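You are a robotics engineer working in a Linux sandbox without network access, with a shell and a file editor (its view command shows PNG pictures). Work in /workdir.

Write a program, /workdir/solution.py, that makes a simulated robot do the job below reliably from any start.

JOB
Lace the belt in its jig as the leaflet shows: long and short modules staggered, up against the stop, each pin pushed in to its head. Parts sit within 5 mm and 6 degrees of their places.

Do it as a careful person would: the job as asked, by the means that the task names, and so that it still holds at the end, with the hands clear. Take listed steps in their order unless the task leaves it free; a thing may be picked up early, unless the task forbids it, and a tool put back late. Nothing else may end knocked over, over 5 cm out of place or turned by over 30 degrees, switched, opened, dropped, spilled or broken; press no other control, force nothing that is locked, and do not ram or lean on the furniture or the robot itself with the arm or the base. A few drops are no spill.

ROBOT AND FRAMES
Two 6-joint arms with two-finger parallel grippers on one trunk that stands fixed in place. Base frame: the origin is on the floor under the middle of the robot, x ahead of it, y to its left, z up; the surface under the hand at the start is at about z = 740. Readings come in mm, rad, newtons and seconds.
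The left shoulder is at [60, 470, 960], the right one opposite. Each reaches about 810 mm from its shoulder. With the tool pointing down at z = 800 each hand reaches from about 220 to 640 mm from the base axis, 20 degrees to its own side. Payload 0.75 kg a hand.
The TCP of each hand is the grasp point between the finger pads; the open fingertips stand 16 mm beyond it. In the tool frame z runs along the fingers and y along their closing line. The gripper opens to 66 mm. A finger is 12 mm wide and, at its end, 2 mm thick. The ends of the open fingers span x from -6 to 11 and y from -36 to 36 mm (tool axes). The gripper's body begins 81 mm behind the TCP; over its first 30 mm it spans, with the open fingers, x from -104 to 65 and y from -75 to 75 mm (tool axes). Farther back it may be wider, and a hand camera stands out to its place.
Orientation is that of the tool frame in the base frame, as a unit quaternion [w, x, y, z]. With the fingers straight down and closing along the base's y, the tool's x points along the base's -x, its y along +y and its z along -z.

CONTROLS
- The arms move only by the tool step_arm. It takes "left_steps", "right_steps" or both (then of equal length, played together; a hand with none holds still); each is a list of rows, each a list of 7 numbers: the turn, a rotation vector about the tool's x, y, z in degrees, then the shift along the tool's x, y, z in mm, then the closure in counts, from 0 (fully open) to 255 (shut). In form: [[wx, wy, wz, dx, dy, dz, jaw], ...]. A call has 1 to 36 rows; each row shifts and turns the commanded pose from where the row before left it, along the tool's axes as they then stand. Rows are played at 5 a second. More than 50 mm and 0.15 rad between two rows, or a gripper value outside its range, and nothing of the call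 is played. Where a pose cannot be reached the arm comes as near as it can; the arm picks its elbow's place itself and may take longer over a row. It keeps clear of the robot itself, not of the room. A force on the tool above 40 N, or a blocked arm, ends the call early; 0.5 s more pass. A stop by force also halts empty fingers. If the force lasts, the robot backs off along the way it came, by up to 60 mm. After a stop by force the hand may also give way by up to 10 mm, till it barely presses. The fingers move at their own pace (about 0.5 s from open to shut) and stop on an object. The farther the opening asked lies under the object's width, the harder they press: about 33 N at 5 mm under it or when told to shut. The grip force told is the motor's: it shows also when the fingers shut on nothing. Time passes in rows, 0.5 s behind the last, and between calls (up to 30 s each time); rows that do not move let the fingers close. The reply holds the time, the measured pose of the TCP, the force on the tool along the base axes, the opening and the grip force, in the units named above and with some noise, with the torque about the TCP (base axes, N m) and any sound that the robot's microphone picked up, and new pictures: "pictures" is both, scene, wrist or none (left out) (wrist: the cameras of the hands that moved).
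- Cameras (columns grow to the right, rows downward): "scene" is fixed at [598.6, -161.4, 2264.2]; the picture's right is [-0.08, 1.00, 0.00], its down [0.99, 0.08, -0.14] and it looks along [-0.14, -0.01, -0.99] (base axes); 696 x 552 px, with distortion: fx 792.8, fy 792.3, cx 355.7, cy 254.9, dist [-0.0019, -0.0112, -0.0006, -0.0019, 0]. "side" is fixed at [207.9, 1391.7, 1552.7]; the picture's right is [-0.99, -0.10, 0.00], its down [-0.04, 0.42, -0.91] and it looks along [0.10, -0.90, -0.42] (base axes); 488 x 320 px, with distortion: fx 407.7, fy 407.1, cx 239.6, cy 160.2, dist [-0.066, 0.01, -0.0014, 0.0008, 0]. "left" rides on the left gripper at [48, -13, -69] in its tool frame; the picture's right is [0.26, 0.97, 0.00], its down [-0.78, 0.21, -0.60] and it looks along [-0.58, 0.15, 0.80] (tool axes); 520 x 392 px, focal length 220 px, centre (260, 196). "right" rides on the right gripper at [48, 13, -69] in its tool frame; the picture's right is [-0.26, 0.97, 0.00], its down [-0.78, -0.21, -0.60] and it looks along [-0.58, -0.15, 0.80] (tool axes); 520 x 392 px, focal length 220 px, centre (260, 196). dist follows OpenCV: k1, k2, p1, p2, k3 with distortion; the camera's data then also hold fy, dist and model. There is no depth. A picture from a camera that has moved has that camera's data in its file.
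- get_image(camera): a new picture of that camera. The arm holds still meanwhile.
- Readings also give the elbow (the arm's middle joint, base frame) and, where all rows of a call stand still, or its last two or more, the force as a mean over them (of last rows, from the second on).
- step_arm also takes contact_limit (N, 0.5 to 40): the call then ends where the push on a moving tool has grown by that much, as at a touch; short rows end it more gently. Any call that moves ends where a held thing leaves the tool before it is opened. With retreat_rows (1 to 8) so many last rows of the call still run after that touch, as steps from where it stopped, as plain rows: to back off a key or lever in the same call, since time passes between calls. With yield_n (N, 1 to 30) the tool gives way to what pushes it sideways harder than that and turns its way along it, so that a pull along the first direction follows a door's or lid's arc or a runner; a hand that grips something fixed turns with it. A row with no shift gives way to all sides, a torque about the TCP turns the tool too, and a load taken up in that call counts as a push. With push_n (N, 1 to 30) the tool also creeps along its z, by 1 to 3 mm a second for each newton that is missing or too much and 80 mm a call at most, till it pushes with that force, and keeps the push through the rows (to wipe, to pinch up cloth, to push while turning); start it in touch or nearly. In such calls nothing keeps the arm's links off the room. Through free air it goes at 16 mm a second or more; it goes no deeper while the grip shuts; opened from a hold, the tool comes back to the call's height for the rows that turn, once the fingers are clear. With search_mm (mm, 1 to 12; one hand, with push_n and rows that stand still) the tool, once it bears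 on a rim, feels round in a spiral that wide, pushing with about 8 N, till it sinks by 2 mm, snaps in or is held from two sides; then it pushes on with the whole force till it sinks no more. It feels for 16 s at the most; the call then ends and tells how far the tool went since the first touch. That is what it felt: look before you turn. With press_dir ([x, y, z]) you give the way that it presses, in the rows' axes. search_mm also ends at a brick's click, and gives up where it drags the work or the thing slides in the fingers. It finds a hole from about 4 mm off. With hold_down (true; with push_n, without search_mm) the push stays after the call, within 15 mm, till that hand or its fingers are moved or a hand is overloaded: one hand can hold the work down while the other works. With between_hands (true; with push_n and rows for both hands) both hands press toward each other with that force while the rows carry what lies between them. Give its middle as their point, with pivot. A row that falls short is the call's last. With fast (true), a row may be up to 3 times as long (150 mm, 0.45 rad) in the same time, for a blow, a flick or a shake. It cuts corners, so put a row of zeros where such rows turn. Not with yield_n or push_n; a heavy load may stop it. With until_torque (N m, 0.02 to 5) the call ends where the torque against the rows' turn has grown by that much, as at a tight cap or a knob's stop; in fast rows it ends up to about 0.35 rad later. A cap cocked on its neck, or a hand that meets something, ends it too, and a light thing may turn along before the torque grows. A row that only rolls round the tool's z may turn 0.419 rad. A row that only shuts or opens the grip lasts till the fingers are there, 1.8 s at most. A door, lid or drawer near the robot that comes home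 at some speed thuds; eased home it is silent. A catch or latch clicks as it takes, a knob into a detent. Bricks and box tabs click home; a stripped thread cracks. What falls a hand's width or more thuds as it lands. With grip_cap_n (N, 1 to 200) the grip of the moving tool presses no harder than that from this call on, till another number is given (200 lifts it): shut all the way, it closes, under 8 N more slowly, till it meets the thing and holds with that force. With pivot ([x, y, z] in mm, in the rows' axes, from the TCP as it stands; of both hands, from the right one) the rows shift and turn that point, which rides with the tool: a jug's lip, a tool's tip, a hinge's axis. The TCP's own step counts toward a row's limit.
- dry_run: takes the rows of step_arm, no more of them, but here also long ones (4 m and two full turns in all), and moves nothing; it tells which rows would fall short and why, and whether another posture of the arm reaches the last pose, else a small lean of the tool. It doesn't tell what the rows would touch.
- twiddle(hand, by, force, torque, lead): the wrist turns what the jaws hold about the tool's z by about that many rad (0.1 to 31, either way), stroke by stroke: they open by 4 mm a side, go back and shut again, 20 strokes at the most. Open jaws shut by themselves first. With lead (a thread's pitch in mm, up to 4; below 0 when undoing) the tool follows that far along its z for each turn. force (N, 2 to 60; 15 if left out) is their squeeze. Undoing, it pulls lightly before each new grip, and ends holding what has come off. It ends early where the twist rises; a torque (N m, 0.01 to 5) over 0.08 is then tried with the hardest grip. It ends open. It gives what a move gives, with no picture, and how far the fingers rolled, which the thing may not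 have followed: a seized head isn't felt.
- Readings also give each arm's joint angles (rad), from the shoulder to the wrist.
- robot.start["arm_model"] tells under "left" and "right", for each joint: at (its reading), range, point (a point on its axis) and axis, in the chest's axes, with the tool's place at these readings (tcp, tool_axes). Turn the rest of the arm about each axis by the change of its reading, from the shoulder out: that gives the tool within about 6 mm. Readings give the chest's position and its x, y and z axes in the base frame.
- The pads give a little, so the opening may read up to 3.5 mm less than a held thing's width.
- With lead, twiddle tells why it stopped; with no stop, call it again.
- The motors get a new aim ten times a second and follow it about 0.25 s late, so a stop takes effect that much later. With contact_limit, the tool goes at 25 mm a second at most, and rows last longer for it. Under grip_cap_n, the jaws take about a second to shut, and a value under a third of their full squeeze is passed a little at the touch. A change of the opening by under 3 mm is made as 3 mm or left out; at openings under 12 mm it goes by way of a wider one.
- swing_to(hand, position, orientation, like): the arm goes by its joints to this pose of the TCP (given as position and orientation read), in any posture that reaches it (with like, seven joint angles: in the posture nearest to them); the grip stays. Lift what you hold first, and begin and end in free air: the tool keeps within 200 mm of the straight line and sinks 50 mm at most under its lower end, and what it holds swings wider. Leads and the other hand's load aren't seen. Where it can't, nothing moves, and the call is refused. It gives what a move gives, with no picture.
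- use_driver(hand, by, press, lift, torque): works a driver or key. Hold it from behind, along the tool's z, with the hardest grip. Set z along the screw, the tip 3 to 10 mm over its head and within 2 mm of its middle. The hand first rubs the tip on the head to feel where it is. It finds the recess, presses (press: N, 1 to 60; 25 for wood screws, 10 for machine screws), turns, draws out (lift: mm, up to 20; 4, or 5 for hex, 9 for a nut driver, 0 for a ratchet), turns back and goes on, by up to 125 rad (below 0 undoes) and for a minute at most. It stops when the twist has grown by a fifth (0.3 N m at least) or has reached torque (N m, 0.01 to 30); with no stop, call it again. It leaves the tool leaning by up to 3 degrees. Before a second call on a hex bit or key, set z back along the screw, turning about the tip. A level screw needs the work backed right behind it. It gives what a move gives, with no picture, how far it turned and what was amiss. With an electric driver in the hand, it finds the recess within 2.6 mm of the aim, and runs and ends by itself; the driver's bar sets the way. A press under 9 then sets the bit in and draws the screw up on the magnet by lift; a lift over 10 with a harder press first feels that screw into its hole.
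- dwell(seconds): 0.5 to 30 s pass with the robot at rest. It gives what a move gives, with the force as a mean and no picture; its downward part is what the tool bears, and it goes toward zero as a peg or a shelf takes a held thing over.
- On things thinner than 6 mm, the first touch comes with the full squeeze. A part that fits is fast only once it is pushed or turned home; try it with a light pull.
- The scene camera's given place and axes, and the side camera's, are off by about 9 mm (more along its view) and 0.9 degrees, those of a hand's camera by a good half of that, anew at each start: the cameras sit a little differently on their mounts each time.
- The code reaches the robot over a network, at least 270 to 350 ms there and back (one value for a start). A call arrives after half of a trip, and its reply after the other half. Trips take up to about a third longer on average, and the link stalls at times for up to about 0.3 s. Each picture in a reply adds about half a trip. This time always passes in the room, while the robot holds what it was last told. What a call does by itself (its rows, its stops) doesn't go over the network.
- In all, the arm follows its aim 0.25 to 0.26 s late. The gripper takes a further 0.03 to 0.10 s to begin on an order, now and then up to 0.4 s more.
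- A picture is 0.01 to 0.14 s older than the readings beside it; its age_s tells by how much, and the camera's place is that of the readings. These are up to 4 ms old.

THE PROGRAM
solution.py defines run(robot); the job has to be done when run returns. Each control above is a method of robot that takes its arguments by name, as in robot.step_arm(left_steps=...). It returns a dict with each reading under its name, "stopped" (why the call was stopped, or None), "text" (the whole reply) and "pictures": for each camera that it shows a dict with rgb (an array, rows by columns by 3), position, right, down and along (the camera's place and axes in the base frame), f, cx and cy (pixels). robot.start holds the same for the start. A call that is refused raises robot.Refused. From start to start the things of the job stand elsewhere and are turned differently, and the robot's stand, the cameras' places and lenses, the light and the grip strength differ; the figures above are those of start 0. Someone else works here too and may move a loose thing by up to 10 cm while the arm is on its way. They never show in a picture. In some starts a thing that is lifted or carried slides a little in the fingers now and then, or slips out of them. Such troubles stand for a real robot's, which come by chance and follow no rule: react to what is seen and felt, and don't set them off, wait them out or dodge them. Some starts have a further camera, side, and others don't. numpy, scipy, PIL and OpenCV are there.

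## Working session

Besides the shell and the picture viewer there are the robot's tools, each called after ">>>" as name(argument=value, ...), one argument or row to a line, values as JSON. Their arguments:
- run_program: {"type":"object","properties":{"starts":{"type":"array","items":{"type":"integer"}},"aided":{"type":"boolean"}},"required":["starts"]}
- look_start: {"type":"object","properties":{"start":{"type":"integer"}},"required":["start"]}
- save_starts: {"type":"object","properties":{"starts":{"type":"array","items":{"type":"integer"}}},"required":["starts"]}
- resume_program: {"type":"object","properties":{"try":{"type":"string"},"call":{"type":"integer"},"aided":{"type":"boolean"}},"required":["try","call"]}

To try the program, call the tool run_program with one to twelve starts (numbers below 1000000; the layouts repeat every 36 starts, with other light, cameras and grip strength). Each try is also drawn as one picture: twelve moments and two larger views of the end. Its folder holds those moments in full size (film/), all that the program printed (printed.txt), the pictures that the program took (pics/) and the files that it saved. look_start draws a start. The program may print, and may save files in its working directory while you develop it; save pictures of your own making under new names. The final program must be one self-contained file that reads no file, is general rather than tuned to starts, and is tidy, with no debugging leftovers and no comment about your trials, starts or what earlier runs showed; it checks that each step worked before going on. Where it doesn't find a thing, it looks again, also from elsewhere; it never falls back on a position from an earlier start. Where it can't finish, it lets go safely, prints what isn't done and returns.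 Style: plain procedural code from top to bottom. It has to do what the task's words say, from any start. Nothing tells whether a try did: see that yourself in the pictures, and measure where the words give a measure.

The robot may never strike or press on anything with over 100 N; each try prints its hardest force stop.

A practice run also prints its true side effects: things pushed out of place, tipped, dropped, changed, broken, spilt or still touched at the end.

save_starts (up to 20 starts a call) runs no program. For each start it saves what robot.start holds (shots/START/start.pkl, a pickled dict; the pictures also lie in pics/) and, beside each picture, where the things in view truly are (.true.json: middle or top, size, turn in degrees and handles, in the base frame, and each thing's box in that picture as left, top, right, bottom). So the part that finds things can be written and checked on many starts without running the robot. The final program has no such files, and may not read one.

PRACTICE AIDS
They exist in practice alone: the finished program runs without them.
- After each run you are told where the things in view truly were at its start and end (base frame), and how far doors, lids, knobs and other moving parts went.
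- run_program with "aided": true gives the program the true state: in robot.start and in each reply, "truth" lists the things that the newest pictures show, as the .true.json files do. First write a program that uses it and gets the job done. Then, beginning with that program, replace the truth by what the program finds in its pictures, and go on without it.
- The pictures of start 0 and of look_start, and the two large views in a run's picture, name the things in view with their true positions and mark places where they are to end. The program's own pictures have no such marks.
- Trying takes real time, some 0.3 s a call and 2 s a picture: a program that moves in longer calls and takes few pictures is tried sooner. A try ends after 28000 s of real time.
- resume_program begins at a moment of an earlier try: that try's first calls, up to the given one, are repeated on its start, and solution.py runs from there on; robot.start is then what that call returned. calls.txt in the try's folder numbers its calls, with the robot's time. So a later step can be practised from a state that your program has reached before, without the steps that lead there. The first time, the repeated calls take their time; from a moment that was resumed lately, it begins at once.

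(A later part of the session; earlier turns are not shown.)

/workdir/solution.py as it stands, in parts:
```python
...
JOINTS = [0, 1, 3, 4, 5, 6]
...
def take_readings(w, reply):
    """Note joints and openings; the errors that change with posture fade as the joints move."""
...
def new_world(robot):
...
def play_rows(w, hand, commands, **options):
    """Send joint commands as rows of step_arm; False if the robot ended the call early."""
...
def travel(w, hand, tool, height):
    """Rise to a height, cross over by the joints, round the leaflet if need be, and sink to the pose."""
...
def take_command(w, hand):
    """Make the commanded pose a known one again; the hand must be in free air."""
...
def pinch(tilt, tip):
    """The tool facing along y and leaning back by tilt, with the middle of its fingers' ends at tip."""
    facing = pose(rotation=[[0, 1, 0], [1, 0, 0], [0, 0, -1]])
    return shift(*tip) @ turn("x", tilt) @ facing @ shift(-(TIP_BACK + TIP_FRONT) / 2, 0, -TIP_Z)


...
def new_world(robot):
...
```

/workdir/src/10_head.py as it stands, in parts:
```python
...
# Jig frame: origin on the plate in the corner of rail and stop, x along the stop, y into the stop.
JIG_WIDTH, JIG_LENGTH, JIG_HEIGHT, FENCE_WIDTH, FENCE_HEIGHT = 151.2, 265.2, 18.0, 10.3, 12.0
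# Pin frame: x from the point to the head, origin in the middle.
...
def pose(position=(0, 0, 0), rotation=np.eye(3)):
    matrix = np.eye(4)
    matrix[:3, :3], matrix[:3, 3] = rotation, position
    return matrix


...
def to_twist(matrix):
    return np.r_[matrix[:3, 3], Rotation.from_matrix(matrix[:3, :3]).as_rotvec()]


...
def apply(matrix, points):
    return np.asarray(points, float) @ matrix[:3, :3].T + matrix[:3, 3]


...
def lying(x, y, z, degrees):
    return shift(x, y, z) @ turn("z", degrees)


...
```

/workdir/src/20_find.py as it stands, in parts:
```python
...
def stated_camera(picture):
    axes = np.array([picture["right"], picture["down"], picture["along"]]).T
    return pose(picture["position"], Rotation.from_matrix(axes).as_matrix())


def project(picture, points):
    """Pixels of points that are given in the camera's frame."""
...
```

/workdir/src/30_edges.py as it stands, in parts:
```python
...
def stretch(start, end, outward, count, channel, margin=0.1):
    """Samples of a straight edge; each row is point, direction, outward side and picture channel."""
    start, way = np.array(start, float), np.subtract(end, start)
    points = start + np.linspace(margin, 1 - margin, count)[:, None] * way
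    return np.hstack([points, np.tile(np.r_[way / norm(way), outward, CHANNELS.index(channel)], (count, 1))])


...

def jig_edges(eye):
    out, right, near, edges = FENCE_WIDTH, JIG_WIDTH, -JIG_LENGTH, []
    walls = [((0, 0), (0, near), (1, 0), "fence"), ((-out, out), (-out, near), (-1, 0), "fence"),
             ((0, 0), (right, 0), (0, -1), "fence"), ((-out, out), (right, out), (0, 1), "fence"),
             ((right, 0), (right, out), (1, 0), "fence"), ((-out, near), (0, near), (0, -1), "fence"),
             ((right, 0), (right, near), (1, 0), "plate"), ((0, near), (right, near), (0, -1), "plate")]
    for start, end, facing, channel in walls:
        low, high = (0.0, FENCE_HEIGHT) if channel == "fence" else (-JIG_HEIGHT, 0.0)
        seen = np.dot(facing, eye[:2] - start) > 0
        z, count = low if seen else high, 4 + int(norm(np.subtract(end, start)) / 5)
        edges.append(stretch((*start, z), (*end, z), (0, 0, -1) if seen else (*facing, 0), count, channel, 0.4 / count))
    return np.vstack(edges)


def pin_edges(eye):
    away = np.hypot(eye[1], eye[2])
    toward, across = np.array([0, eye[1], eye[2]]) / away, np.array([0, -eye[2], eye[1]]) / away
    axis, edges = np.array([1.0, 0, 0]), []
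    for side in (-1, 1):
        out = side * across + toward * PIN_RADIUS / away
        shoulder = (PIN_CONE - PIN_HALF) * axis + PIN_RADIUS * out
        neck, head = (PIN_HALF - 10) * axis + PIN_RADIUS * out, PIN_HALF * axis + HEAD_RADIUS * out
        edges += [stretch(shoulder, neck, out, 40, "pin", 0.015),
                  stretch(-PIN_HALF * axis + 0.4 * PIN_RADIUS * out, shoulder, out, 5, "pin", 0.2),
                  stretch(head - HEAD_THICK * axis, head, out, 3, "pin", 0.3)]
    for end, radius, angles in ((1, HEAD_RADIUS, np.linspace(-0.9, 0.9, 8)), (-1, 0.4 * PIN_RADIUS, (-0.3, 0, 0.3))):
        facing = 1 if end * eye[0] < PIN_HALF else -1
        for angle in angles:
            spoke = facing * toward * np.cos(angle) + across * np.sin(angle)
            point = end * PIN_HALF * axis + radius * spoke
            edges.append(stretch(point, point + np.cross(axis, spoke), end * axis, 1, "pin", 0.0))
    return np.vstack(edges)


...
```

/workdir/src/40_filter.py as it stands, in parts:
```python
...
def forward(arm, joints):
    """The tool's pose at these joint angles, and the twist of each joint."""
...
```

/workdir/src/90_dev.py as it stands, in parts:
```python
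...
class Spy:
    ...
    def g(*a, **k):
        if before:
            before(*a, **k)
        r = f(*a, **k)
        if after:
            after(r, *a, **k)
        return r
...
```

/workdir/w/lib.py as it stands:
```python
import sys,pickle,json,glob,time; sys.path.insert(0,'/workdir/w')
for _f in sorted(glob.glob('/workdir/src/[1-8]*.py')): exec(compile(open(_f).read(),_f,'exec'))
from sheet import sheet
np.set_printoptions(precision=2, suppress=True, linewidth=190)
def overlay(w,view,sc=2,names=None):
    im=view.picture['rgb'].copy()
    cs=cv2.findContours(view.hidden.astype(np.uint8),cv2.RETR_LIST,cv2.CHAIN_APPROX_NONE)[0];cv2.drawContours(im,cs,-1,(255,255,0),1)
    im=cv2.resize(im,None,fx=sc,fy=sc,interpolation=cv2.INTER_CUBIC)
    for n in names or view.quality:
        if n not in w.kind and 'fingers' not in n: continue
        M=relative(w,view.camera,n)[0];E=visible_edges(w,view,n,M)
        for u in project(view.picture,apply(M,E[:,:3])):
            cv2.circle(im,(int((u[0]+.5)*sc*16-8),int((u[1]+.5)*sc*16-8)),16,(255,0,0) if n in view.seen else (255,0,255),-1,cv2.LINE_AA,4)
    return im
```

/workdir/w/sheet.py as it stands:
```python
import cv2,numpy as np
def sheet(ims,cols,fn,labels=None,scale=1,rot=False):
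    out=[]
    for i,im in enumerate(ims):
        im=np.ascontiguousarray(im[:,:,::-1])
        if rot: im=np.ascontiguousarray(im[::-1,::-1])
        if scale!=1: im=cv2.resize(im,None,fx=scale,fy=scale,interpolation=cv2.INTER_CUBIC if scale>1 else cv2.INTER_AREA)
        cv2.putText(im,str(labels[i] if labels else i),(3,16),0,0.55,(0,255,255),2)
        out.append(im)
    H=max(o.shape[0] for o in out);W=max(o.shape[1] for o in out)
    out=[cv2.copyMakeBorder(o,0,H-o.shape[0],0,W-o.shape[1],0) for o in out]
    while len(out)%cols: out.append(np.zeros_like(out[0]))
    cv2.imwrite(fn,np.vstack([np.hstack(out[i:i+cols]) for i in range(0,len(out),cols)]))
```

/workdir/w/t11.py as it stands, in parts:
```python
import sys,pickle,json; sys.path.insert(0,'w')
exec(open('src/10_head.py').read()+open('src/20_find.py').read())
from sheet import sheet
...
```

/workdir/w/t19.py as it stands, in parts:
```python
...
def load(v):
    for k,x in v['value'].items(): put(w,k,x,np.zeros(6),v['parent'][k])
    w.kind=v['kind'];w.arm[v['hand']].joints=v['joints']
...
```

```bash
cd /workdir && python - <<'E'
import re
p='src/10_head.py';s=open(p).read()
s=s.replace("JIG_WIDTH, JIG_LENGTH, JIG_HEIGHT, FENCE_WIDTH, FENCE_HEIGHT = 151.2, 265.2, 18.0, 10.3, 12.0","JIG_WIDTH, JIG_LENGTH, JIG_HEIGHT, FENCE_WIDTH, FENCE_HEIGHT, BEVEL = 150.0, 263.5, 18.0, 12.0, 12.0, 0.25")
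open(p,'w').write(s)
p='src/30_edges.py';s=open(p).read()
a=s.index("def jig_edges(eye):");b=s.index("def pin_edges")
s=s[:a]+'''def jig_edges(eye):
    """The rim of the fence's top face, and the open sides of the plate as they stand out against the table."""
    inner, outer, right, near, edges = BEVEL, FENCE_WIDTH - BEVEL, JIG_WIDTH, -JIG_LENGTH, []
    rims = [((-inner, 0), (-inner, near), (1, 0), "fence"), ((-outer, outer), (-outer, near), (-1, 0), "fence"),
            ((0, inner), (right, inner), (0, -1), "fence"), ((-outer, outer), (right, outer), (0, 1), "fence"),
            ((right, 0), (right, outer), (1, 0), "fence"), ((-outer, near), (0, near), (0, -1), "fence"),
            ((right, 0), (right, near), (1, 0), "plate"), ((0, near), (right, near), (0, -1), "plate")]
    for start, end, facing, channel in rims:
        foot = channel == "plate" and np.dot(facing, eye[:2] - start) > 0
        z = FENCE_HEIGHT if channel == "fence" else -JIG_HEIGHT * foot
        count = 4 + int(norm(np.subtract(end, start)) / 5)
        edges.append(stretch((*start, z), (*end, z), (0, 0, -1) if foot else (*facing, 0), count, channel, 0.4 / count))
    return np.vstack(edges)


'''+s[b:]
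open(p,'w').write(s)
E
cat src/[1-8]*.py > solution.py; cat >> solution.py <<'E'


import pickle
def run(robot):
    w = new_world(robot); arm = w.arm["right"]; take_command(w, "right")
    rng = np.random.default_rng(1); log = []
    for tool in (lying(470, -250, 840, -90) @ pinch(10, (0, 0, 0)), lying(360, -330, 840, -90) @ pinch(10, (0, 0, 0))):
        travel(w, "right", tool, 900)
        q0 = arm.joints + arm.play[:, 0]; c = q0.copy()
        for k in range(90):
            mode = k // 30
            old = c
            c = q0 + (c - q0) * 0.5 + rng.normal(size=6) * 0.011 * (1 if mode != 1 else np.array([0, 0, 0, 1, 1, 1]))
            if mode == 1: c[:3] = old[:3]
            rows = [c] * 3 if mode < 2 else [old + (c - old) * s for s in (.25, .5, .75, .92, 1, 1)]
            play_rows(w, "right", rows)
            a = arm.joints.copy()
            if k % 5 == 0: take_readings(w, robot.dwell(seconds=2.0))
            log.append((mode, c, a, arm.joints.copy()))
    pickle.dump(log, open("log.pkl", "wb"))
E
```

```text
(no output)
```

>>> run_program(
  starts=[0],
  aided=true,
)

```text
start 0: the program ran to its end; ended at 418 s after 220 calls; force stops 0; side effects: none; picture: runs/010_start0/film.png
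truly, at the start (base frame, mm): long belt module middle [292.0, 177.0, 747.0], turned -100.0 degrees; short belt module middle [278.0, 17.0, 747.0], turned -76.0 degrees; long belt module middle [254.0, -96.0, 747.0], turned 103.0 degrees; short belt module middle [416.0, 138.0, 747.0], turned -148.0 degrees; hinge pin middle [299.0, -652.0, 759.0], turned -97.0 degrees; long belt module middle [377.0, 36.0, 747.0], turned -85.0 degrees; short belt module middle [342.0, -60.0, 747.0], turned -89.0 degrees; hinge pin middle [336.0, -656.0, 759.0], turned -97.0 degrees; long belt module middle [536.0, 189.0, 747.0], turned -103.0 degrees; short belt module middle [501.0, 40.0, 747.0], turned -103.0 degrees; hinge pin middle [374.0, -660.0, 759.0], turned -97.0 degrees; long belt module middle [470.0, -79.0, 747.0], turned -170.0 degrees; short belt module middle [588.0, -22.0, 747.0], turned -98.0 degrees; hinge pin middle [412.0, -665.0, 759.0], turned -97.0 degrees
truly, at the end (base frame, mm): long belt module middle [292.0, 177.0, 747.0], turned -100.0 degrees; short belt module middle [278.0, 17.0, 747.0], turned -76.0 degrees; long belt module middle [254.0, -96.0, 747.0], turned 103.0 degrees; short belt module middle [416.0, 138.0, 747.0], turned -148.0 degrees; hinge pin middle [299.0, -652.0, 759.0], turned -97.0 degrees; long belt module middle [377.0, 36.0, 747.0], turned -85.0 degrees; short belt module middle [342.0, -60.0, 747.0], turned -89.0 degrees; hinge pin middle [336.0, -656.0, 759.0], turned -97.0 degrees; long belt module middle [536.0, 189.0, 747.0], turned -103.0 degrees; short belt module middle [501.0, 40.0, 747.0], turned -103.0 degrees; hinge pin middle [374.0, -660.0, 759.0], turned -97.0 degrees; long belt module middle [470.0, -79.0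, 747.0], turned -170.0 degrees; short belt module middle [588.0, -22.0, 747.0], turned -98.0 degrees; hinge pin middle [412.0, -665.0, 759.0], turned -97.0 degrees; pin rest middle [355.0, -655.0, 750.0], turned -97.0 degrees; belt leaflet middle [733.0, -330.0, 873.0], turned -102.0 degrees
```

```bash
cd /workdir && cat > w/t20.py <<'E'
import pickle,numpy as np,cv2
L=pickle.load(open('runs/010_start0/log.pkl','rb'))
m=np.array([l[0] for l in L]);c,a,b=(np.array([l[i] for l in L])*1e3 for i in (1,2,3))
im=np.full((2*420,3*560,3),255,np.uint8)
for j in range(6):
    ox,oy=(j%3)*560+280,(j//3)*420+210
    for v in range(-30,31,10):
        cv2.line(im,(ox+v*7,oy-200),(ox+v*7,oy+200),(220,220,220) if v else (0,0,0));cv2.line(im,(ox-270,oy+v*6),(ox+270,oy+v*6),(220,220,220) if v else (0,0,0))
    for k in range(1,len(L)):
        if k==90: continue
        x=c[k,j]-b[k-1,j];y=a[k,j]-b[k-1,j]
        cv2.circle(im,(int(ox+x*7),int(oy-y*6)),3,[(255,0,0),(0,160,0),(0,0,255)][m[k]],-1 if k<90 else 1)
    print(j,'creep',np.abs(b-a)[::5,j].mean().round(2))
cv2.imwrite('w/a.png',im)
E
python w/t20.py
```

```text
0 creep 0.58
1 creep 0.4
2 creep 0.86
3 creep 0.64
4 creep 0.65
5 creep 0.84
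```

View /workdir/w/a.png

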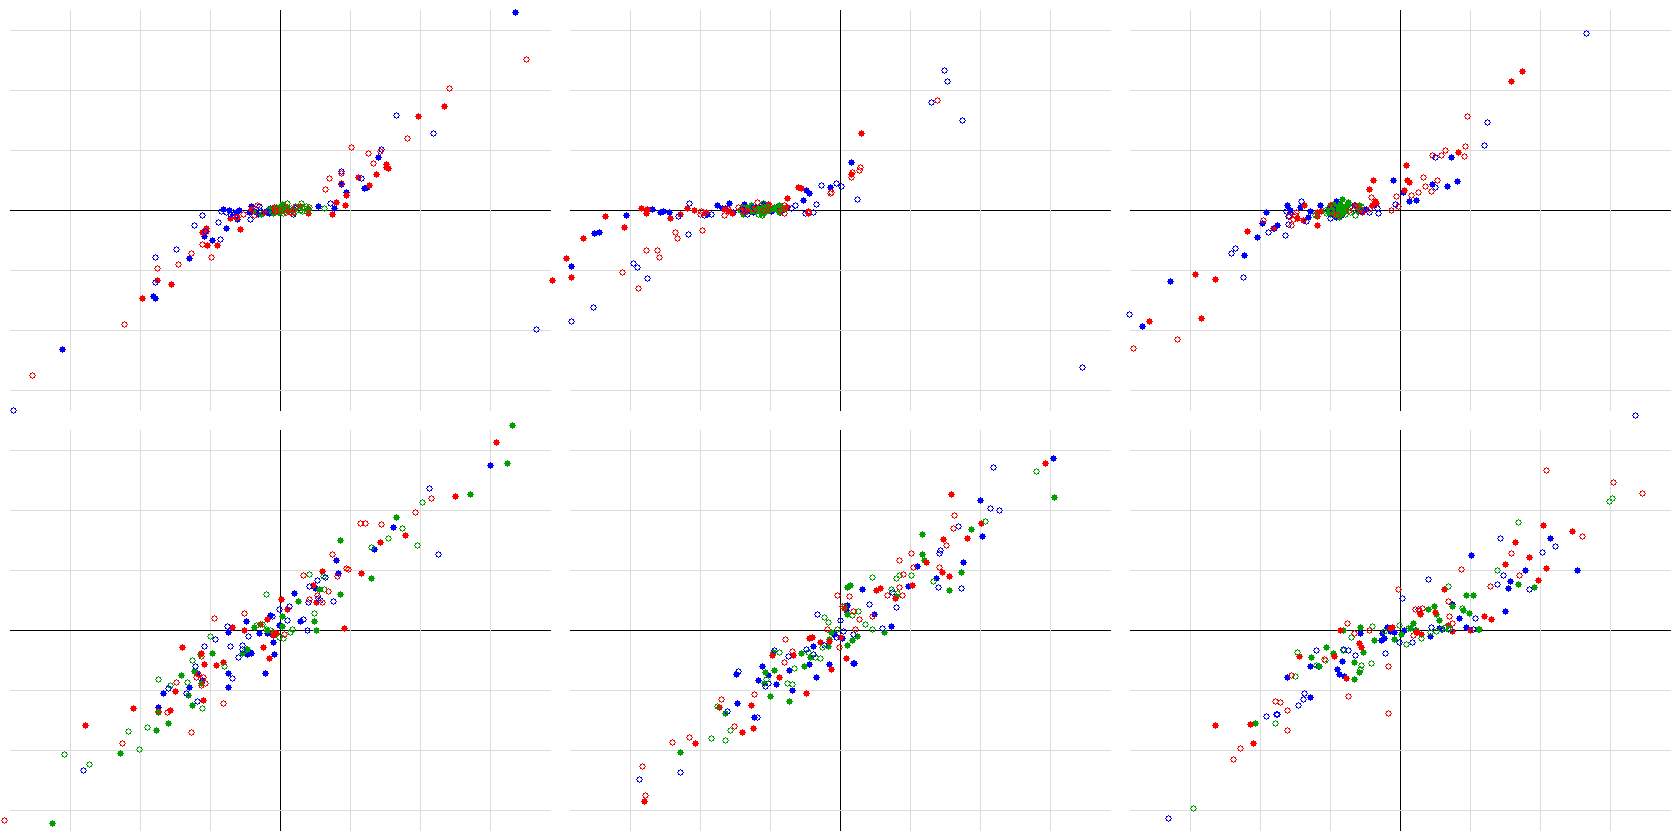

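```bash
cd /workdir && cat > w/t21.py <<'E'
import pickle,numpy as np,cv2
np.set_printoptions(precision=2,suppress=True,linewidth=200)
L=pickle.load(open('runs/010_start0/log.pkl','rb'))
m=np.array([l[0] for l in L]);c,a,b=(np.array([l[i] for l in L])*1e3 for i in (1,2,3))
d=c[1:]-b[:-1];r=a[1:]-c[1:];dc=c[1:]-c[:-1];ok=np.arange(1,len(L))!=90
for j in (3,4,5):
    X=np.c_[np.ones(len(d)),np.tanh(d/5),dc/10][ok];y=r[ok,j]
    co=np.linalg.lstsq(X,y,rcond=None)[0];res=y-X@co
    print(j,co,res.std().round(2),'auto',[np.corrcoef(res[k:],res[:-k])[0,1].round(2) for k in (1,2,3)])
im=np.full((900,1700,3),255,np.uint8)
for n,j in enumerate((3,4,5)):
    oy=150+300*n;cv2.line(im,(0,oy),(1700,oy),(0,0,0))
    for k in range(1,90):
        cv2.line(im,(k*12-12,int(oy-(c[k-1,j]-c[:90,j].mean())*4)),(k*12,int(oy-(c[k,j]-c[:90,j].mean())*4)),(255,0,0))
        cv2.line(im,(k*12-12,int(oy-(a[k-1,j]-c[:90,j].mean())*4)),(k*12,int(oy-(a[k,j]-c[:90,j].mean())*4)),(0,0,255))
        cv2.circle(im,(int(1400+(c[k,j]-c[:90,j].mean())*8),int(oy-(a[k,j]-c[k,j])*10)),3,(0,150,0) if c[k,j]>b[k-1,j] else (0,0,255),-1)
cv2.imwrite('w/a.png',im)
print((b-a)[::5][:12])
E
python w/t21.py; sed -n 10,14p runs/010_start0/calls.txt | cut -c1-400
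```

```text
3 [ 1.44  0.47 -0.77  0.37 -0.82  0.24  0.65  0.02  0.16  0.07 -1.01 -0.13 -0.38] 3.1 auto [np.float64(0.06), np.float64(-0.1), np.float64(0.14)]
4 [ 0.96  0.66  0.78  0.8   0.15 -1.45  0.84 -0.04 -0.68 -0.37 -0.4  -0.29 -0.47] 3.1 auto [np.float64(0.14), np.float64(0.04), np.float64(-0.01)]
5 [-0.23 -0.42  1.39 -0.6  -0.86 -0.09 -4.37  0.32 -0.27  0.23  0.75  0.12 -0.62] 3.41 auto [np.float64(0.15), np.float64(-0.01), np.float64(0.07)]
[[ 0.35  0.39  0.37  0.22  0.46  0.14]
 [-0.16 -1.21 -0.12  1.18 -0.35  0.57]
 [-0.38  0.43 -1.42 -0.25 -0.23 -0.17]
 [ 0.62  0.21  0.35 -0.44  0.35  0.39]
 [ 0.49 -0.86 -1.67 -0.02  0.17 -0.77]
 [ 0.78 -0.71  0.77  0.3   0.44  0.29]
 [-0.68  0.51  0.71  4.79  3.53 -3.81]
 [ 0.08  0.27 -0.82 -0.36 -0.03  0.13]
 [-0.4   0.07  0.92  0.7  -0.13  0.62]
 [-0.55  0.68 -1.21  0.89  0.38 -0.58]
 [-0.26  0.07  0.54  0.6  -0.52 -0.21]
 [-0.25  0.06 -0.1  -0.1  -0.04 -0.09]]
10 22.8 s step_arm
11 25.7 s dwell
12 27.1 s step_arm
13 28.6 s step_arm
14 30.0 s step_arm
```

View /workdir/w/a.png

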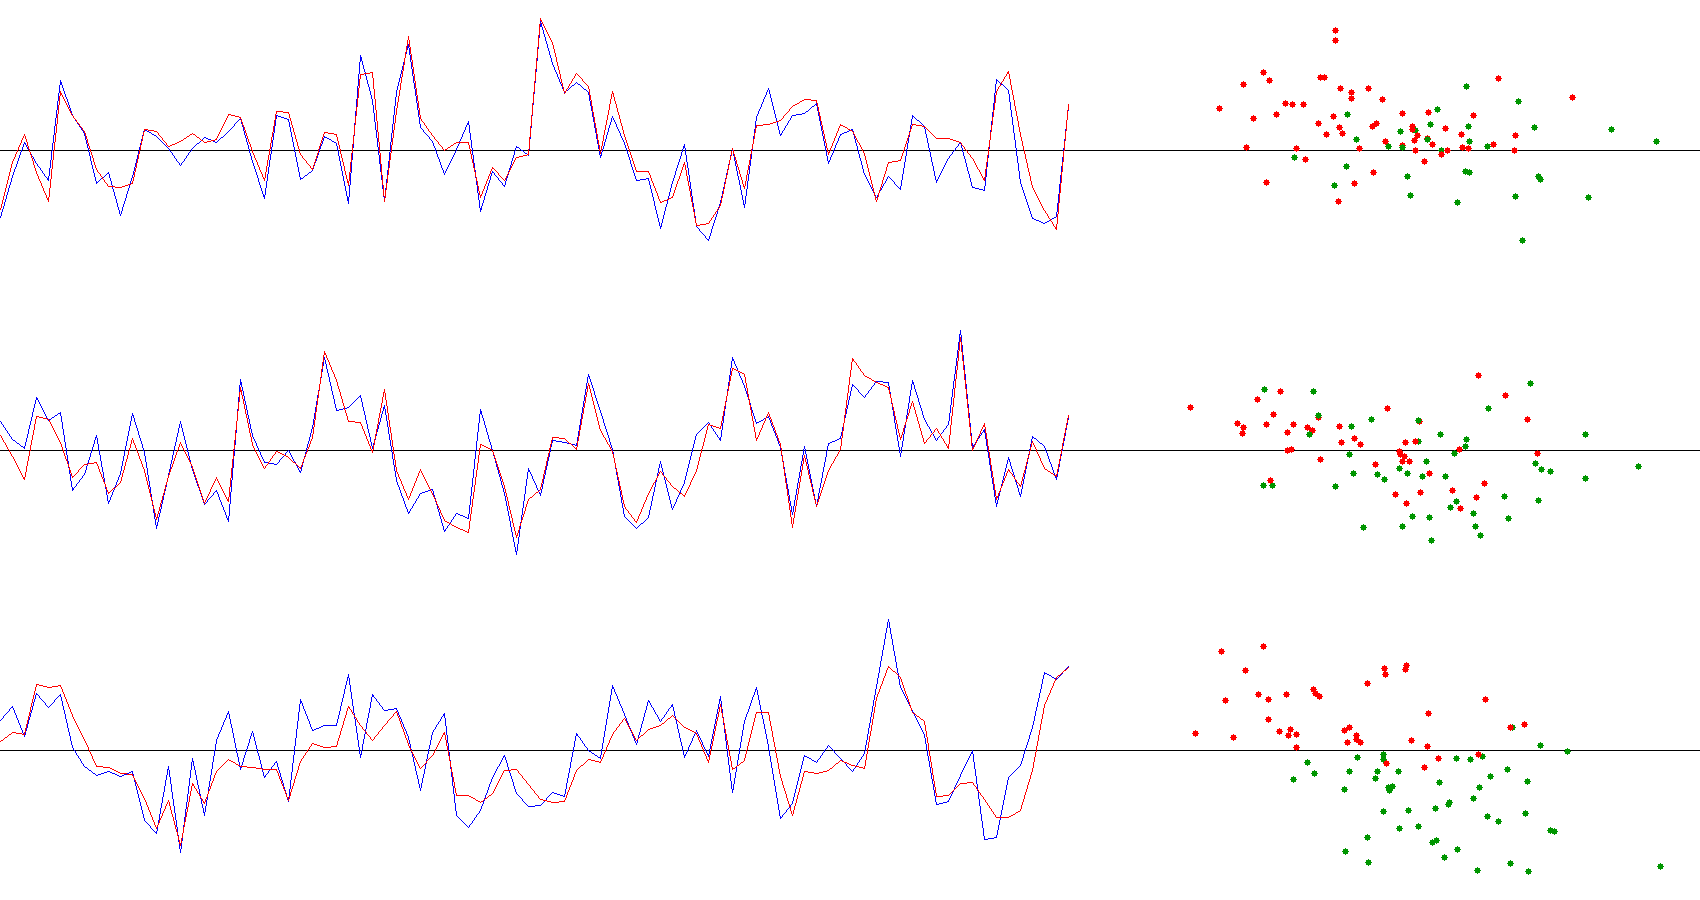

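```bash
cd /workdir && cat src/[1-8]*.py > solution.py; cat >> solution.py <<'E'


import pickle
def run(robot):
    w = new_world(robot); arm = w.arm["right"]; take_command(w, "right")
    rng = np.random.default_rng(1); log = []; pics = []
    tool = lying(400, -150, 860, -90) @ pinch(10, (0, 0, 0))
    travel(w, "right", tool, 900)
    def note(tag, r):
        log.append((tag, np.array(r["right_joint angles"])[JOINTS], r["right_position"], r["right_orientation"], r["time_s"]))
    def step(tag, rows, **k):
        r = robot.step_arm(right_steps=[[*map(float, x), 0] for x in rows], **{"pictures": "none", **k}); note(tag, r); return r
    Z = [0] * 6
    for k in range(10): step("zero1", [Z])
    for k in range(10): step("zero4", [Z] * 4)
    for k in range(10): note("dwell", robot.dwell(seconds=0.5))
    for k in range(10): step("tiny", [[0, 0, 0, 0.01 * (-1) ** k, 0, 0]])
    for k in range(10): step("small", [[0, 0, 0, 0.3 * (-1) ** k, 0, 0]])
    for k in range(12): step("there+back", [[0, 0, 0, 0, 4, 0], Z, [0, 0, 0, 0, -4, 0]])
    for k in range(12): step("there+back hold", [[0, 0, 0, 0, 4, 0], Z, [0, 0, 0, 0, -4, 0]] + [Z] * 8)
    for k in range(12): step("slow back", [[0, 0, 0, 0, 4, 0], Z] + [[0, 0, 0, 0, -0.4, 0]] * 10)
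    for k in range(12): step("contact", [[0, 0, 0, 0, 4, 0], Z, [0, 0, 0, 0, -4, 0]], contact_limit=39)
    q = np.roll(Rotation.from_matrix(arm.command[:3, :3]).as_quat(), 1).tolist()
    for k in range(12):
        step("away", [[0, 0, 0, 0, 4, 0]])
        note("swing", robot.swing_to(hand="right", position=arm.command[:3, 3].tolist(), orientation=q, like=np.insert(arm.joints, 2, 0.0).tolist()))
    for k in range(8):
        r = step("pic", [[0, 0, 0, 0, 4, 0], Z, [0, 0, 0, 0, -4, 0], Z, Z]); r = robot.get_image(camera="right"); note("pic2", r); pics.append(r["pictures"]["right"])
    pickle.dump((log, pics, arm), open("log.pkl", "wb"))
E
```

```text
(no output)
```

>>> run_program(
  starts=[0],
  aided=true,
)

```text
start 0: the program crashed; ended at 212 s after 127 calls; force stops 0; side effects: none; picture: runs/011_start0/film.png
truly, at the start (base frame, mm): long belt module middle [292.0, 177.0, 747.0], turned -100.0 degrees; short belt module middle [278.0, 17.0, 747.0], turned -76.0 degrees; long belt module middle [254.0, -96.0, 747.0], turned 103.0 degrees; short belt module middle [416.0, 138.0, 747.0], turned -148.0 degrees; hinge pin middle [299.0, -652.0, 759.0], turned -97.0 degrees; long belt module middle [377.0, 36.0, 747.0], turned -85.0 degrees; short belt module middle [342.0, -60.0, 747.0], turned -89.0 degrees; hinge pin middle [336.0, -656.0, 759.0], turned -97.0 degrees; long belt module middle [536.0, 189.0, 747.0], turned -103.0 degrees; short belt module middle [501.0, 40.0, 747.0], turned -103.0 degrees; hinge pin middle [374.0, -660.0, 759.0], turned -97.0 degrees; long belt module middle [470.0, -79.0, 747.0], turned -170.0 degrees; short belt module middle [588.0, -22.0, 747.0], turned -98.0 degrees; hinge pin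 middle [412.0, -665.0, 759.0], turned -97.0 degrees
truly, at the end (base frame, mm): long belt module middle [292.0, 177.0, 747.0], turned -100.0 degrees; short belt module middle [278.0, 17.0, 747.0], turned -76.0 degrees; long belt module middle [254.0, -96.0, 747.0], turned 103.0 degrees; short belt module middle [416.0, 138.0, 747.0], turned -148.0 degrees; hinge pin middle [299.0, -652.0, 759.0], turned -97.0 degrees; long belt module middle [377.0, 36.0, 747.0], turned -85.0 degrees; short belt module middle [342.0, -60.0, 747.0], turned -89.0 degrees; hinge pin middle [336.0, -656.0, 759.0], turned -97.0 degrees; long belt module middle [536.0, 189.0, 747.0], turned -103.0 degrees; short belt module middle [501.0, 40.0, 747.0], turned -103.0 degrees; hinge pin middle [374.0, -660.0, 759.0], turned -97.0 degrees; long belt module middle [470.0, -79.0, 747.0], turned -170.0 degrees; short belt module middle [588.0, -22.0, 747.0], turned -98.0 degrees; hinge pin middle [412.0, -665.0, 759.0], turned -97.0 degrees; belt leaflet middle [733.0, -330.0, 873.0], turned -102.0 degrees
Traceback (most recent call last):
  File "solution.py", line 1370, in run
    r = step("pic", [[0, 0, 0, 0, 4, 0], Z, [0, 0, 0, 0, -4, 0], Z, Z]); r = robot.get_image(camera="right"); note("pic2", r); pics.append(r["pictures"]["right"])
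                                                                                                              ~~~~^^^^^^^^^^^
  File "solution.py", line 1352, in note
    log.append((tag, np.array(r["right_joint angles"])[JOINTS], r["right_position"], r["right_orientation"], r["time_s"]))
                              ~^^^^^^^^^^^^^^^^^^^^^^
KeyError: 'right_joint angles'
```

```bash
cd /workdir && cat > w/t22.py <<'E'
exec(open('/workdir/w/lib.py').read())
log,pics,arm=pickle.load(open('runs/011_start0/log.pkl','rb'))
tags=list(dict.fromkeys(l[0] for l in log))
for t in tags:
    L=[l for l in log if l[0]==t];J=np.array([l[1] for l in L]);P=np.array([l[2] for l in L])
    D=np.array([to_twist(inv(forward(arm,l[1])[0])@pose(l[2],Rotation.from_quat(np.roll(l[3],-1)).as_matrix())) for l in L])
    print(f'{t:16s}','J sd',J.std(0)*1e3,'P sd',P.std(0),'pose-FK sd',D.std(0)*[1,1,1,1e3,1e3,1e3],'dt',np.diff([l[4] for l in L]).mean().round(1))
L=[l for l in log if l[0]=='pic2'];g=[cv2.cvtColor(p['rgb'],cv2.COLOR_RGB2GRAY) for p in pics]
m=np.zeros_like(g[0]);m[:130]=1;p0=cv2.goodFeaturesToTrack(g[0],60,.05,8,mask=m)
c0=stated_camera(pics[0]);f=pics[0]['f'];ray=np.c_[(p0[:,0]-[pics[0]['cx'],pics[0]['cy']])/f,np.ones(len(p0))]@c0[:3,:3].T;X=c0[:3,3]+ray*((755-c0[2,3])/ray[:,2:])
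for k in range(1,8):
    p1=cv2.calcOpticalFlowPyrLK(g[0],g[k],p0,None)[0]
    pr=project(pics[k],apply(inv(stated_camera(pics[k])),X))-project(pics[0],apply(inv(c0),X))
    fk=forward(arm,L[k][1])[0]@inv(forward(arm,L[0][1])[0])@c0
    print('flow',np.median(p1-p0,0)[0],'by camera data',np.median(pr,0),'by joints',np.median(project(pics[k],apply(inv(fk),X))-project(pics[0],apply(inv(c0),X)),0),(L[k][1]-L[0][1])*1e3)
E
python w/t22.py
```

```text
Traceback (most recent call last):
  File "/workdir/w/t22.py", line 2, in <module>
    log,pics,arm=pickle.load(open('runs/011_start0/log.pkl','rb'))
                             ~~~~^^^^^^^^^^^^^^^^^^^^^^^^^^^^^^^^
FileNotFoundError: [Errno 2] No such file or directory: 'runs/011_start0/log.pkl'
```

```bash
cd /workdir && python - <<'E'
s=open('solution.py').read()
s=s.replace('''r = step("pic", [[0, 0, 0, 0, 4, 0], Z, [0, 0, 0, 0, -4, 0], Z, Z]); r = robot.get_image(camera="right"); note("pic2", r); pics''','''r = step("pic2", [[0, 0, 0, 0, 4, 0], Z, [0, 0, 0, 0, -4, 0], Z, Z], pictures="wrist"); pics''')
open('solution.py','w').write(s)
E
```

```text
(no output)
```

>>> run_program(
  starts=[0],
  aided=true,
)

```text
start 0: the program ran to its end; ended at 226 s after 133 calls; force stops 0; side effects: none; picture: runs/012_start0/film.png
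truly, at the start (base frame, mm): long belt module middle [292.0, 177.0, 747.0], turned -100.0 degrees; short belt module middle [278.0, 17.0, 747.0], turned -76.0 degrees; long belt module middle [254.0, -96.0, 747.0], turned 103.0 degrees; short belt module middle [416.0, 138.0, 747.0], turned -148.0 degrees; hinge pin middle [299.0, -652.0, 759.0], turned -97.0 degrees; long belt module middle [377.0, 36.0, 747.0], turned -85.0 degrees; short belt module middle [342.0, -60.0, 747.0], turned -89.0 degrees; hinge pin middle [336.0, -656.0, 759.0], turned -97.0 degrees; long belt module middle [536.0, 189.0, 747.0], turned -103.0 degrees; short belt module middle [501.0, 40.0, 747.0], turned -103.0 degrees; hinge pin middle [374.0, -660.0, 759.0], turned -97.0 degrees; long belt module middle [470.0, -79.0, 747.0], turned -170.0 degrees; short belt module middle [588.0, -22.0, 747.0], turned -98.0 degrees; hinge pin middle [412.0, -665.0, 759.0], turned -97.0 degrees
truly, at the end (base frame, mm): long belt module middle [292.0, 177.0, 747.0], turned -100.0 degrees; short belt module middle [278.0, 17.0, 747.0], turned -76.0 degrees; long belt module middle [254.0, -96.0, 747.0], turned 103.0 degrees; short belt module middle [416.0, 138.0, 747.0], turned -148.0 degrees; hinge pin middle [299.0, -652.0, 759.0], turned -97.0 degrees; long belt module middle [377.0, 36.0, 747.0], turned -85.0 degrees; short belt module middle [342.0, -60.0, 747.0], turned -89.0 degrees; hinge pin middle [336.0, -656.0, 759.0], turned -97.0 degrees; long belt module middle [536.0, 189.0, 747.0], turned -103.0 degrees; short belt module middle [501.0, 40.0, 747.0], turned -103.0 degrees; hinge pin middle [374.0, -660.0, 759.0], turned -97.0 degrees; long belt module middle [470.0, -79.0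, 747.0], turned -170.0 degrees; short belt module middle [588.0, -22.0, 747.0], turned -98.0 degrees; hinge pin middle [412.0, -665.0, 759.0], turned -97.0 degrees; belt leaflet middle [733.0, -330.0, 873.0], turned -102.0 degrees
```

```bash
cd /workdir && sed -i 's/011_start0/012_start0/' w/t22.py && python w/t22.py
```

```text
zero1            J sd [0.  0.  0.4 0.6 0.  0. ] P sd [0.12 0.05 0.04] pose-FK sd [0.12 0.12 0.07 0.57 0.29 0.82] dt 1.1
zero4            J sd [0.   0.   0.92 0.   0.98 0.8 ] P sd [0.15 0.1  0.18] pose-FK sd [0.24 0.13 0.12 0.69 0.88 0.84] dt 1.6
dwell            J sd [0.   0.   0.   0.98 0.   0.  ] P sd [0.03 0.08 0.08] pose-FK sd [0.13 0.07 0.08 0.47 0.63 0.46] dt 1.3
tiny             J sd [0. 0. 0. 0. 0. 0.] P sd [0. 0. 0.] pose-FK sd [0. 0. 0. 0. 0. 0.] dt 1.1
small            J sd [0.   0.98 0.92 0.   0.   0.  ] P sd [0.15 0.1  0.07] pose-FK sd [0.17 0.13 0.32 0.78 0.69 0.1 ] dt 1.1
there+back       J sd [0.   0.   0.87 0.   1.18 0.  ] P sd [0.17 0.22 0.14] pose-FK sd [0.24 0.15 0.26 0.82 0.62 0.92] dt 1.5
there+back hold  J sd [0.   0.   1.8  0.   1.55 0.94] P sd [0.3  0.31 0.42] pose-FK sd [0.19 0.24 0.16 0.79 0.95 0.87] dt 3.1
slow back        J sd [0.99 0.94 1.11 0.   0.94 0.  ] P sd [0.26 0.17 0.46] pose-FK sd [0.34 0.22 0.26 0.75 0.82 1.05] dt 3.2
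contact          J sd [0.94 0.   1.37 0.   1.21 0.  ] P sd [0.25 0.23 0.32] pose-FK sd [0.31 0.4  0.2  0.72 1.31 0.84] dt 1.5
away             J sd [0.   0.   0.75 0.   1.28 0.  ] P sd [0.12 0.16 0.21] pose-FK sd [0.2  0.18 0.21 1.07 0.66 0.1 ] dt 2.1
swing            J sd [0.   0.   0.55 0.   0.37 0.  ] P sd [0.13 0.18 0.26] pose-FK sd [0.08 0.12 0.21 0.96 1.09 0.08] dt 2.1
pic2             J sd [0.   0.   1.41 0.   1.2  0.  ] P sd [0.17 0.19 0.26] pose-FK sd [0.27 0.26 0.28 0.98 1.1  0.13] dt 2.1
flow [-0.82 -0.26] by camera data [-0.72 -0.29] by joints [-2.05 -0.68] [0. 0. 0. 0. 4. 0.]
flow [1.36 0.28] by camera data [1.38 0.52] by joints [2.41 1.01] [ 0.  0. -4.  0.  2.  0.]
flow [-0.86 -0.43] by camera data [-1.34 -0.25] by joints [-1.02 -0.34] [0. 0. 0. 0. 2. 0.]
flow [ 0.56 -0.04] by camera data [0.08 0.31] by joints [1.73 0.67] [ 0.  0. -2.  0.  0.  0.]
flow [-0.42 -0.37] by camera data [-0.78 -0.13] by joints [-1.02 -0.34] [0. 0. 0. 0. 2. 0.]
flow [-0.41 -0.4 ] by camera data [-0.8  -0.12] by joints [-1.02 -0.34] [0. 0. 0. 0. 2. 0.]
flow [-0.39 -0.41] by camera data [-0.78 -0.14] by joints [0.69 0.32] [ 0.  0. -2.  0.  2.  0.]
```

```bash
cd /workdir && cat > w/t23.py <<'E'
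exec(open('/workdir/w/lib.py').read())
L=pickle.load(open('runs/010_start0/log.pkl','rb'));_,_,arm=pickle.load(open('runs/012_start0/log.pkl','rb'))
m=np.array([l[0] for l in L]);c,a,b=(np.array([l[i] for l in L])*1e3 for i in (1,2,3))
d=c-np.roll(b,1,0);T=[forward(arm,x/1e3)[0] for x in c]
Q=np.array([Rotation.from_matrix(t[:3,:3]).as_quat(canonical=False) for t in T]);Q*=np.sign(Q[:,1:2])*1e3;P=np.array([t[:3,3] for t in T])*10
feat=np.c_[c,a,Q,P];names=[f'c{j}' for j in range(6)]+[f'a{j}' for j in range(6)]+list('xyzwXYZ')
for j in (0,3,4,5):
  for sl in (slice(1,90),slice(91,180)):
    X0=np.c_[np.ones(len(d)),np.tanh(d[:,j]/5)][sl];y=(a-c)[sl,j];base=(y-X0@np.linalg.lstsq(X0,y,rcond=None)[0]).std();R=[]
    for f,nm in zip(feat.T,names):
        best=(9,0)
        for fr in np.arange(1/80,1/1.2,1/600):
            ph=2*np.pi*fr*f[sl];X=np.c_[X0,np.sin(ph),np.cos(ph)];best=min(best,((y-X@np.linalg.lstsq(X,y,rcond=None)[0]).std(),1/fr))
        R.append((round(best[0],2),round(best[1],2),nm))
    print(j,base.round(2),[(float(x),float(p),n) for x,p,n in sorted(R)[:4]])
E
python w/t23.py
```

```text
0 1.32 [(1.21, 3.58, 'c2'), (1.22, 2.67, 'c0'), (1.23, 4.18, 'Z'), (1.23, 6.86, 'a2')]
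0 1.65 [(1.49, 2.49, 'c0'), (1.5, 1.29, 'Z'), (1.5, 1.59, 'X'), (1.51, 1.35, 'a4')]
3 3.07 [(2.7, 1.33, 'a1'), (2.76, 3.23, 'a5'), (2.79, 3.29, 'c5'), (2.79, 22.64, 'c4')]
3 3.29 [(2.94, 1.31, 'Z'), (3.03, 1.78, 'a5'), (3.06, 1.58, 'a2'), (3.06, 2.95, 'X')]
4 3.49 [(3.16, 1.8, 'Y'), (3.28, 2.53, 'X'), (3.28, 2.85, 'c4'), (3.28, 5.48, 'c5')]
4 2.85 [(2.61, 80.0, 'a4'), (2.62, 12.63, 'z'), (2.63, 2.7, 'X'), (2.63, 6.78, 'Z')]
5 3.08 [(2.83, 3.69, 'z'), (2.84, 2.86, 'Z'), (2.85, 2.28, 'a0'), (2.87, 3.2, 'Y')]
5 3.88 [(3.59, 1.2, 'Z'), (3.59, 3.12, 'Y'), (3.6, 1.4, 'z'), (3.62, 4.24, 'c3')]
```

```bash
cd /workdir && cat src/[1-8]*.py > solution.py; cat >> solution.py <<'E'


import pickle
def run(robot):
    w = new_world(robot); arm = w.arm["right"]; take_command(w, "right")
    rng = np.random.default_rng(1); log = []; pics = []
    tool = lying(400, -150, 860, -90) @ pinch(10, (0, 0, 0))
    travel(w, "right", tool, 900)
    q0 = arm.joints + arm.play[:, 0]
    def go(tag, c, pic=False):
        target = forward(arm, c)[0]; s = to_twist(inv(arm.command) @ target); arm.command = target
        r = robot.step_arm(right_steps=[[*np.degrees(s[3:]).tolist(), *s[:3].tolist(), 0], [0] * 7, [0] * 7], pictures="wrist" if pic else "none")
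        take_readings(w, r)
        log.append((tag, c - q0, arm.joints - q0, np.array(r["right_joint angles"])[JOINTS] - q0, r["pictures"]["right"] if pic else None))
    for j in (3, 4):
        for v in [*range(0, 30), *range(30, -1, -1)]:
            go(j, q0 + np.eye(6)[j] * v * 0.001)
    for k in range(16):
        go("pic", q0 + rng.normal(size=6) * 0.01 * np.array([0, 0, 0, 1, 1, 1]), True)
    pickle.dump((log, q0, arm), open("log.pkl", "wb"))
E
```

```text
(no output)
```

>>> run_program(
  starts=[0],
  aided=true,
)

```text
start 0: the program ran to its end; ended at 215 s after 141 calls; force stops 0; side effects: none; picture: runs/013_start0/film.png
truly, at the start (base frame, mm): long belt module middle [292.0, 177.0, 747.0], turned -100.0 degrees; short belt module middle [278.0, 17.0, 747.0], turned -76.0 degrees; long belt module middle [254.0, -96.0, 747.0], turned 103.0 degrees; short belt module middle [416.0, 138.0, 747.0], turned -148.0 degrees; hinge pin middle [299.0, -652.0, 759.0], turned -97.0 degrees; long belt module middle [377.0, 36.0, 747.0], turned -85.0 degrees; short belt module middle [342.0, -60.0, 747.0], turned -89.0 degrees; hinge pin middle [336.0, -656.0, 759.0], turned -97.0 degrees; long belt module middle [536.0, 189.0, 747.0], turned -103.0 degrees; short belt module middle [501.0, 40.0, 747.0], turned -103.0 degrees; hinge pin middle [374.0, -660.0, 759.0], turned -97.0 degrees; long belt module middle [470.0, -79.0, 747.0], turned -170.0 degrees; short belt module middle [588.0, -22.0, 747.0], turned -98.0 degrees; hinge pin middle [412.0, -665.0, 759.0], turned -97.0 degrees
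truly, at the end (base frame, mm): long belt module middle [292.0, 177.0, 747.0], turned -100.0 degrees; short belt module middle [278.0, 17.0, 747.0], turned -76.0 degrees; long belt module middle [254.0, -96.0, 747.0], turned 103.0 degrees; short belt module middle [416.0, 138.0, 747.0], turned -148.0 degrees; hinge pin middle [299.0, -652.0, 759.0], turned -97.0 degrees; long belt module middle [377.0, 36.0, 747.0], turned -85.0 degrees; short belt module middle [342.0, -60.0, 747.0], turned -89.0 degrees; hinge pin middle [336.0, -656.0, 759.0], turned -97.0 degrees; long belt module middle [536.0, 189.0, 747.0], turned -103.0 degrees; short belt module middle [501.0, 40.0, 747.0], turned -103.0 degrees; hinge pin middle [374.0, -660.0, 759.0], turned -97.0 degrees; long belt module middle [470.0, -79.0, 747.0], turned -170.0 degrees; short belt module middle [588.0, -22.0, 747.0], turned -98.0 degrees; hinge pin middle [412.0, -665.0, 759.0], turned -97.0 degrees; belt leaflet middle [733.0, -330.0, 873.0], turned -102.0 degrees
```

```bash
cd /workdir && cat > w/t24.py <<'E'
exec(open('/workdir/w/lib.py').read())
log,q0,arm=pickle.load(open('runs/013_start0/log.pkl','rb'))
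np.set_printoptions(precision=0,linewidth=250,formatter={'float':lambda x:f'{x:3.0f}'})
for j in (3,4):
    L=[l for l in log if l[0]==j];c,a,r=(np.array([l[i] for l in L])*1e3 for i in (1,2,3))
    print('cmd',c[:,j]);
    for k in (3,4,5): print(' J',k,r[:,k])
np.set_printoptions(precision=1,formatter={'float':lambda x:f'{x:5.1f}'})
L=[l for l in log if l[0]=='pic'];pics=[l[4] for l in L];g=[cv2.cvtColor(p['rgb'],cv2.COLOR_RGB2GRAY) for p in pics]
m=np.zeros_like(g[0]);m[:130]=1;m[:190,:250]=1;p0=cv2.goodFeaturesToTrack(g[0],80,.03,8,mask=m)
c0=stated_camera(pics[0]);f=pics[0]['f'];ray=np.c_[(p0[:,0]-[pics[0]['cx'],pics[0]['cy']])/f,np.ones(len(p0))]@c0[:3,:3].T;X=c0[:3,3]+ray*((752-c0[2,3])/ray[:,2:])
from scipy.optimize import least_squares
for k in range(1,16):
    p1=cv2.calcOpticalFlowPyrLK(g[0],g[k],p0,None)[0]
    def res(d):
        q=q0+L[k][2];q[3:]=(q0+L[0][2])[3:]+d/1e3
        return (project(pics[k],apply(inv(forward(arm,q)[0]@inv(forward(arm,q0+L[0][2])[0])@c0),X))-project(pics[0],apply(inv(c0),X))-(p1-p0)[:,0]).ravel()
    d=least_squares(res,np.zeros(3)+.1,loss='soft_l1',f_scale=.2,diff_step=.01).x
    print('cmd',(L[k][1]-L[0][1])[3:]*1e3,'read',(L[k][2]-L[0][2])[3:]*1e3,'seen',d)
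E
python w/t24.py
```

```text
cmd [  0   1   2   3   4   5   6   7   8   9  10  11  12  13  14  15  16  17  18  19  20  21  22  23  24  25  26  27  28  29  30  29  28  27  26  25  24  23  22  21  20  19  18  17  16  15  14  13  12  11  10   9   8   7   6   5   4   3   2   1   0]
 J 3 [ -0  -0  -0  -0  -0  -0  -0  -0  -0  14  14  14  14  14  14  16  16  16  16  16  16  16  16  16  28  28  28  28  28  28  28  28  28  28  28  28  28  28  28  28  28  16  16  16  16  16  16  16  16  16  14  14  14  11  11  11  11  11  11  11  11]
 J 4 [ -0  -0  -2  -2  -2  -2  -2  -2  -2  -0  -0  -0  -0  -0  -0  -0   4   4   4   4   4   4   4   4   4   4   4   4   4   4   4   2   2   2   2   2   2   2   2   2   2   2   2   2   2   2   2   2   2   2   7   7   7  -2  -2  -2  -2  -2  -2  -2  -2]
 J 5 [ -0  -0  -0  -0  -0   2   2   2   2  -0  -0  -2  -2  -2  -2  -2  -2  -2  -2  -2  -2  -2  -2  -2  -4  -4  -4  -4  -4  -4  -4  -4  -4  -4  -4  -4  -4  -4  -4  -4  -4   2   2   2   2   3   3   3   3   3   2   2   2   2   2   2   2  -0  -0  -0  -2]
cmd [  0   1   2   3   4   5   6   7   8   9  10  11  12  13  14  15  16  17  18  19  20  21  22  23  24  25  26  27  28  29  30  29  28  27  26  25  24  23  22  21  20  19  18  17  16  15  14  13  12  11  10   9   8   7   6   5   4   3   2   1   0]
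 J 3 [ 11  11   7   7   7   7   7   4   4   4   4   4   2   2   2   2   4   4   4   4   4   4   4   4  -0  -0  -0  -0  -0   9   9   9   9   9   6   6   6   6   6   6   6   6   6  -0  -0  -0  -0  -0  -0  -0  -0  -0  -0  -0  -0  -0  -0  -0  -0  -0  -0]
 J 4 [ -2  -2   4   5   5   5   5  11  11  11  11  11  11  11  11  11  19  18  18  16  16  16  16  16  21  21  21  21  19  26  26  26  26  26  23  21  23  23  23  25  25  26  26  21  21  21  21  21  21   7   5   5   5   7   7   7   7   7   7   7   9]
 J 5 [ -2  -2  -2  -2  -2  -2  -2  -2  -2  -2  -2  -2  -2  -2  -2  -2  -2  -2  -2  -2  -2  -2  -2  -2  -2  -2  -2  -2  -2  -7  -7  -7  -7  -7  -7  -7  -7  -7  -7  -7  -7  -7  -7  -7  -5  -5  -5  -5  -5  -5  -5  -5  -5  -5  -5  -5  -5  -5  -5  -5  -5]
cmd [ 16.0  -8.8   1.0] read [ 13.1   1.4   5.9] seen [ 12.6   1.9   4.5]
cmd [ 19.0  -8.7  -7.4] read [ 13.0   1.4   5.9] seen [ 12.8   1.9   4.4]
cmd [ 10.3   3.9   5.6] read [  8.0   3.7  12.0] seen [  7.3   4.6  11.8]
cmd [  8.8  -6.9  -2.3] read [  7.3   1.9  10.8] seen [  7.3   2.9  10.1]
cmd [ 33.5  -2.6   2.2] read [ 28.4   8.9  11.2] seen [ 27.1  10.4  10.5]
cmd [ 14.1 -21.3 -11.3] read [ 11.0 -14.0   5.0] seen [ 12.5 -13.1   2.9]
cmd [ 14.0  -8.7  -9.5] read [ 12.7  -5.4  -0.6] seen [ 13.1  -4.5  -1.4]
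cmd [  4.8  -1.7  -9.5] read [  2.6   2.1  -0.4] seen [  2.3   2.6  -1.1]
cmd [ 12.8 -21.5  -7.6] read [  7.7 -16.0  -0.9] seen [  8.7 -15.4  -2.3]
cmd [  2.0  -7.1  -9.1] read [  4.2   3.7  -1.1] seen [  4.1   4.0  -0.7]
cmd [ 15.6   3.2  -7.4] read [ 10.1   5.8   0.7] seen [  9.6   7.4  -0.1]
cmd [ 22.0 -12.5 -19.3] read [ 16.8  -1.4  -3.1] seen [ 17.4  -0.4  -4.3]
cmd [ 15.0 -25.4 -16.4] read [ 13.8 -24.3  -5.5] seen [ 15.6 -22.5  -7.5]
cmd [ 13.0  -4.6   0.2] read [ 12.8  -0.9   3.5] seen [ 12.4  -0.0   2.6]
cmd [ 10.4   1.5 -27.0] read [  9.2  -0.3  -8.8] seen [  9.2   0.1  -9.8]
```

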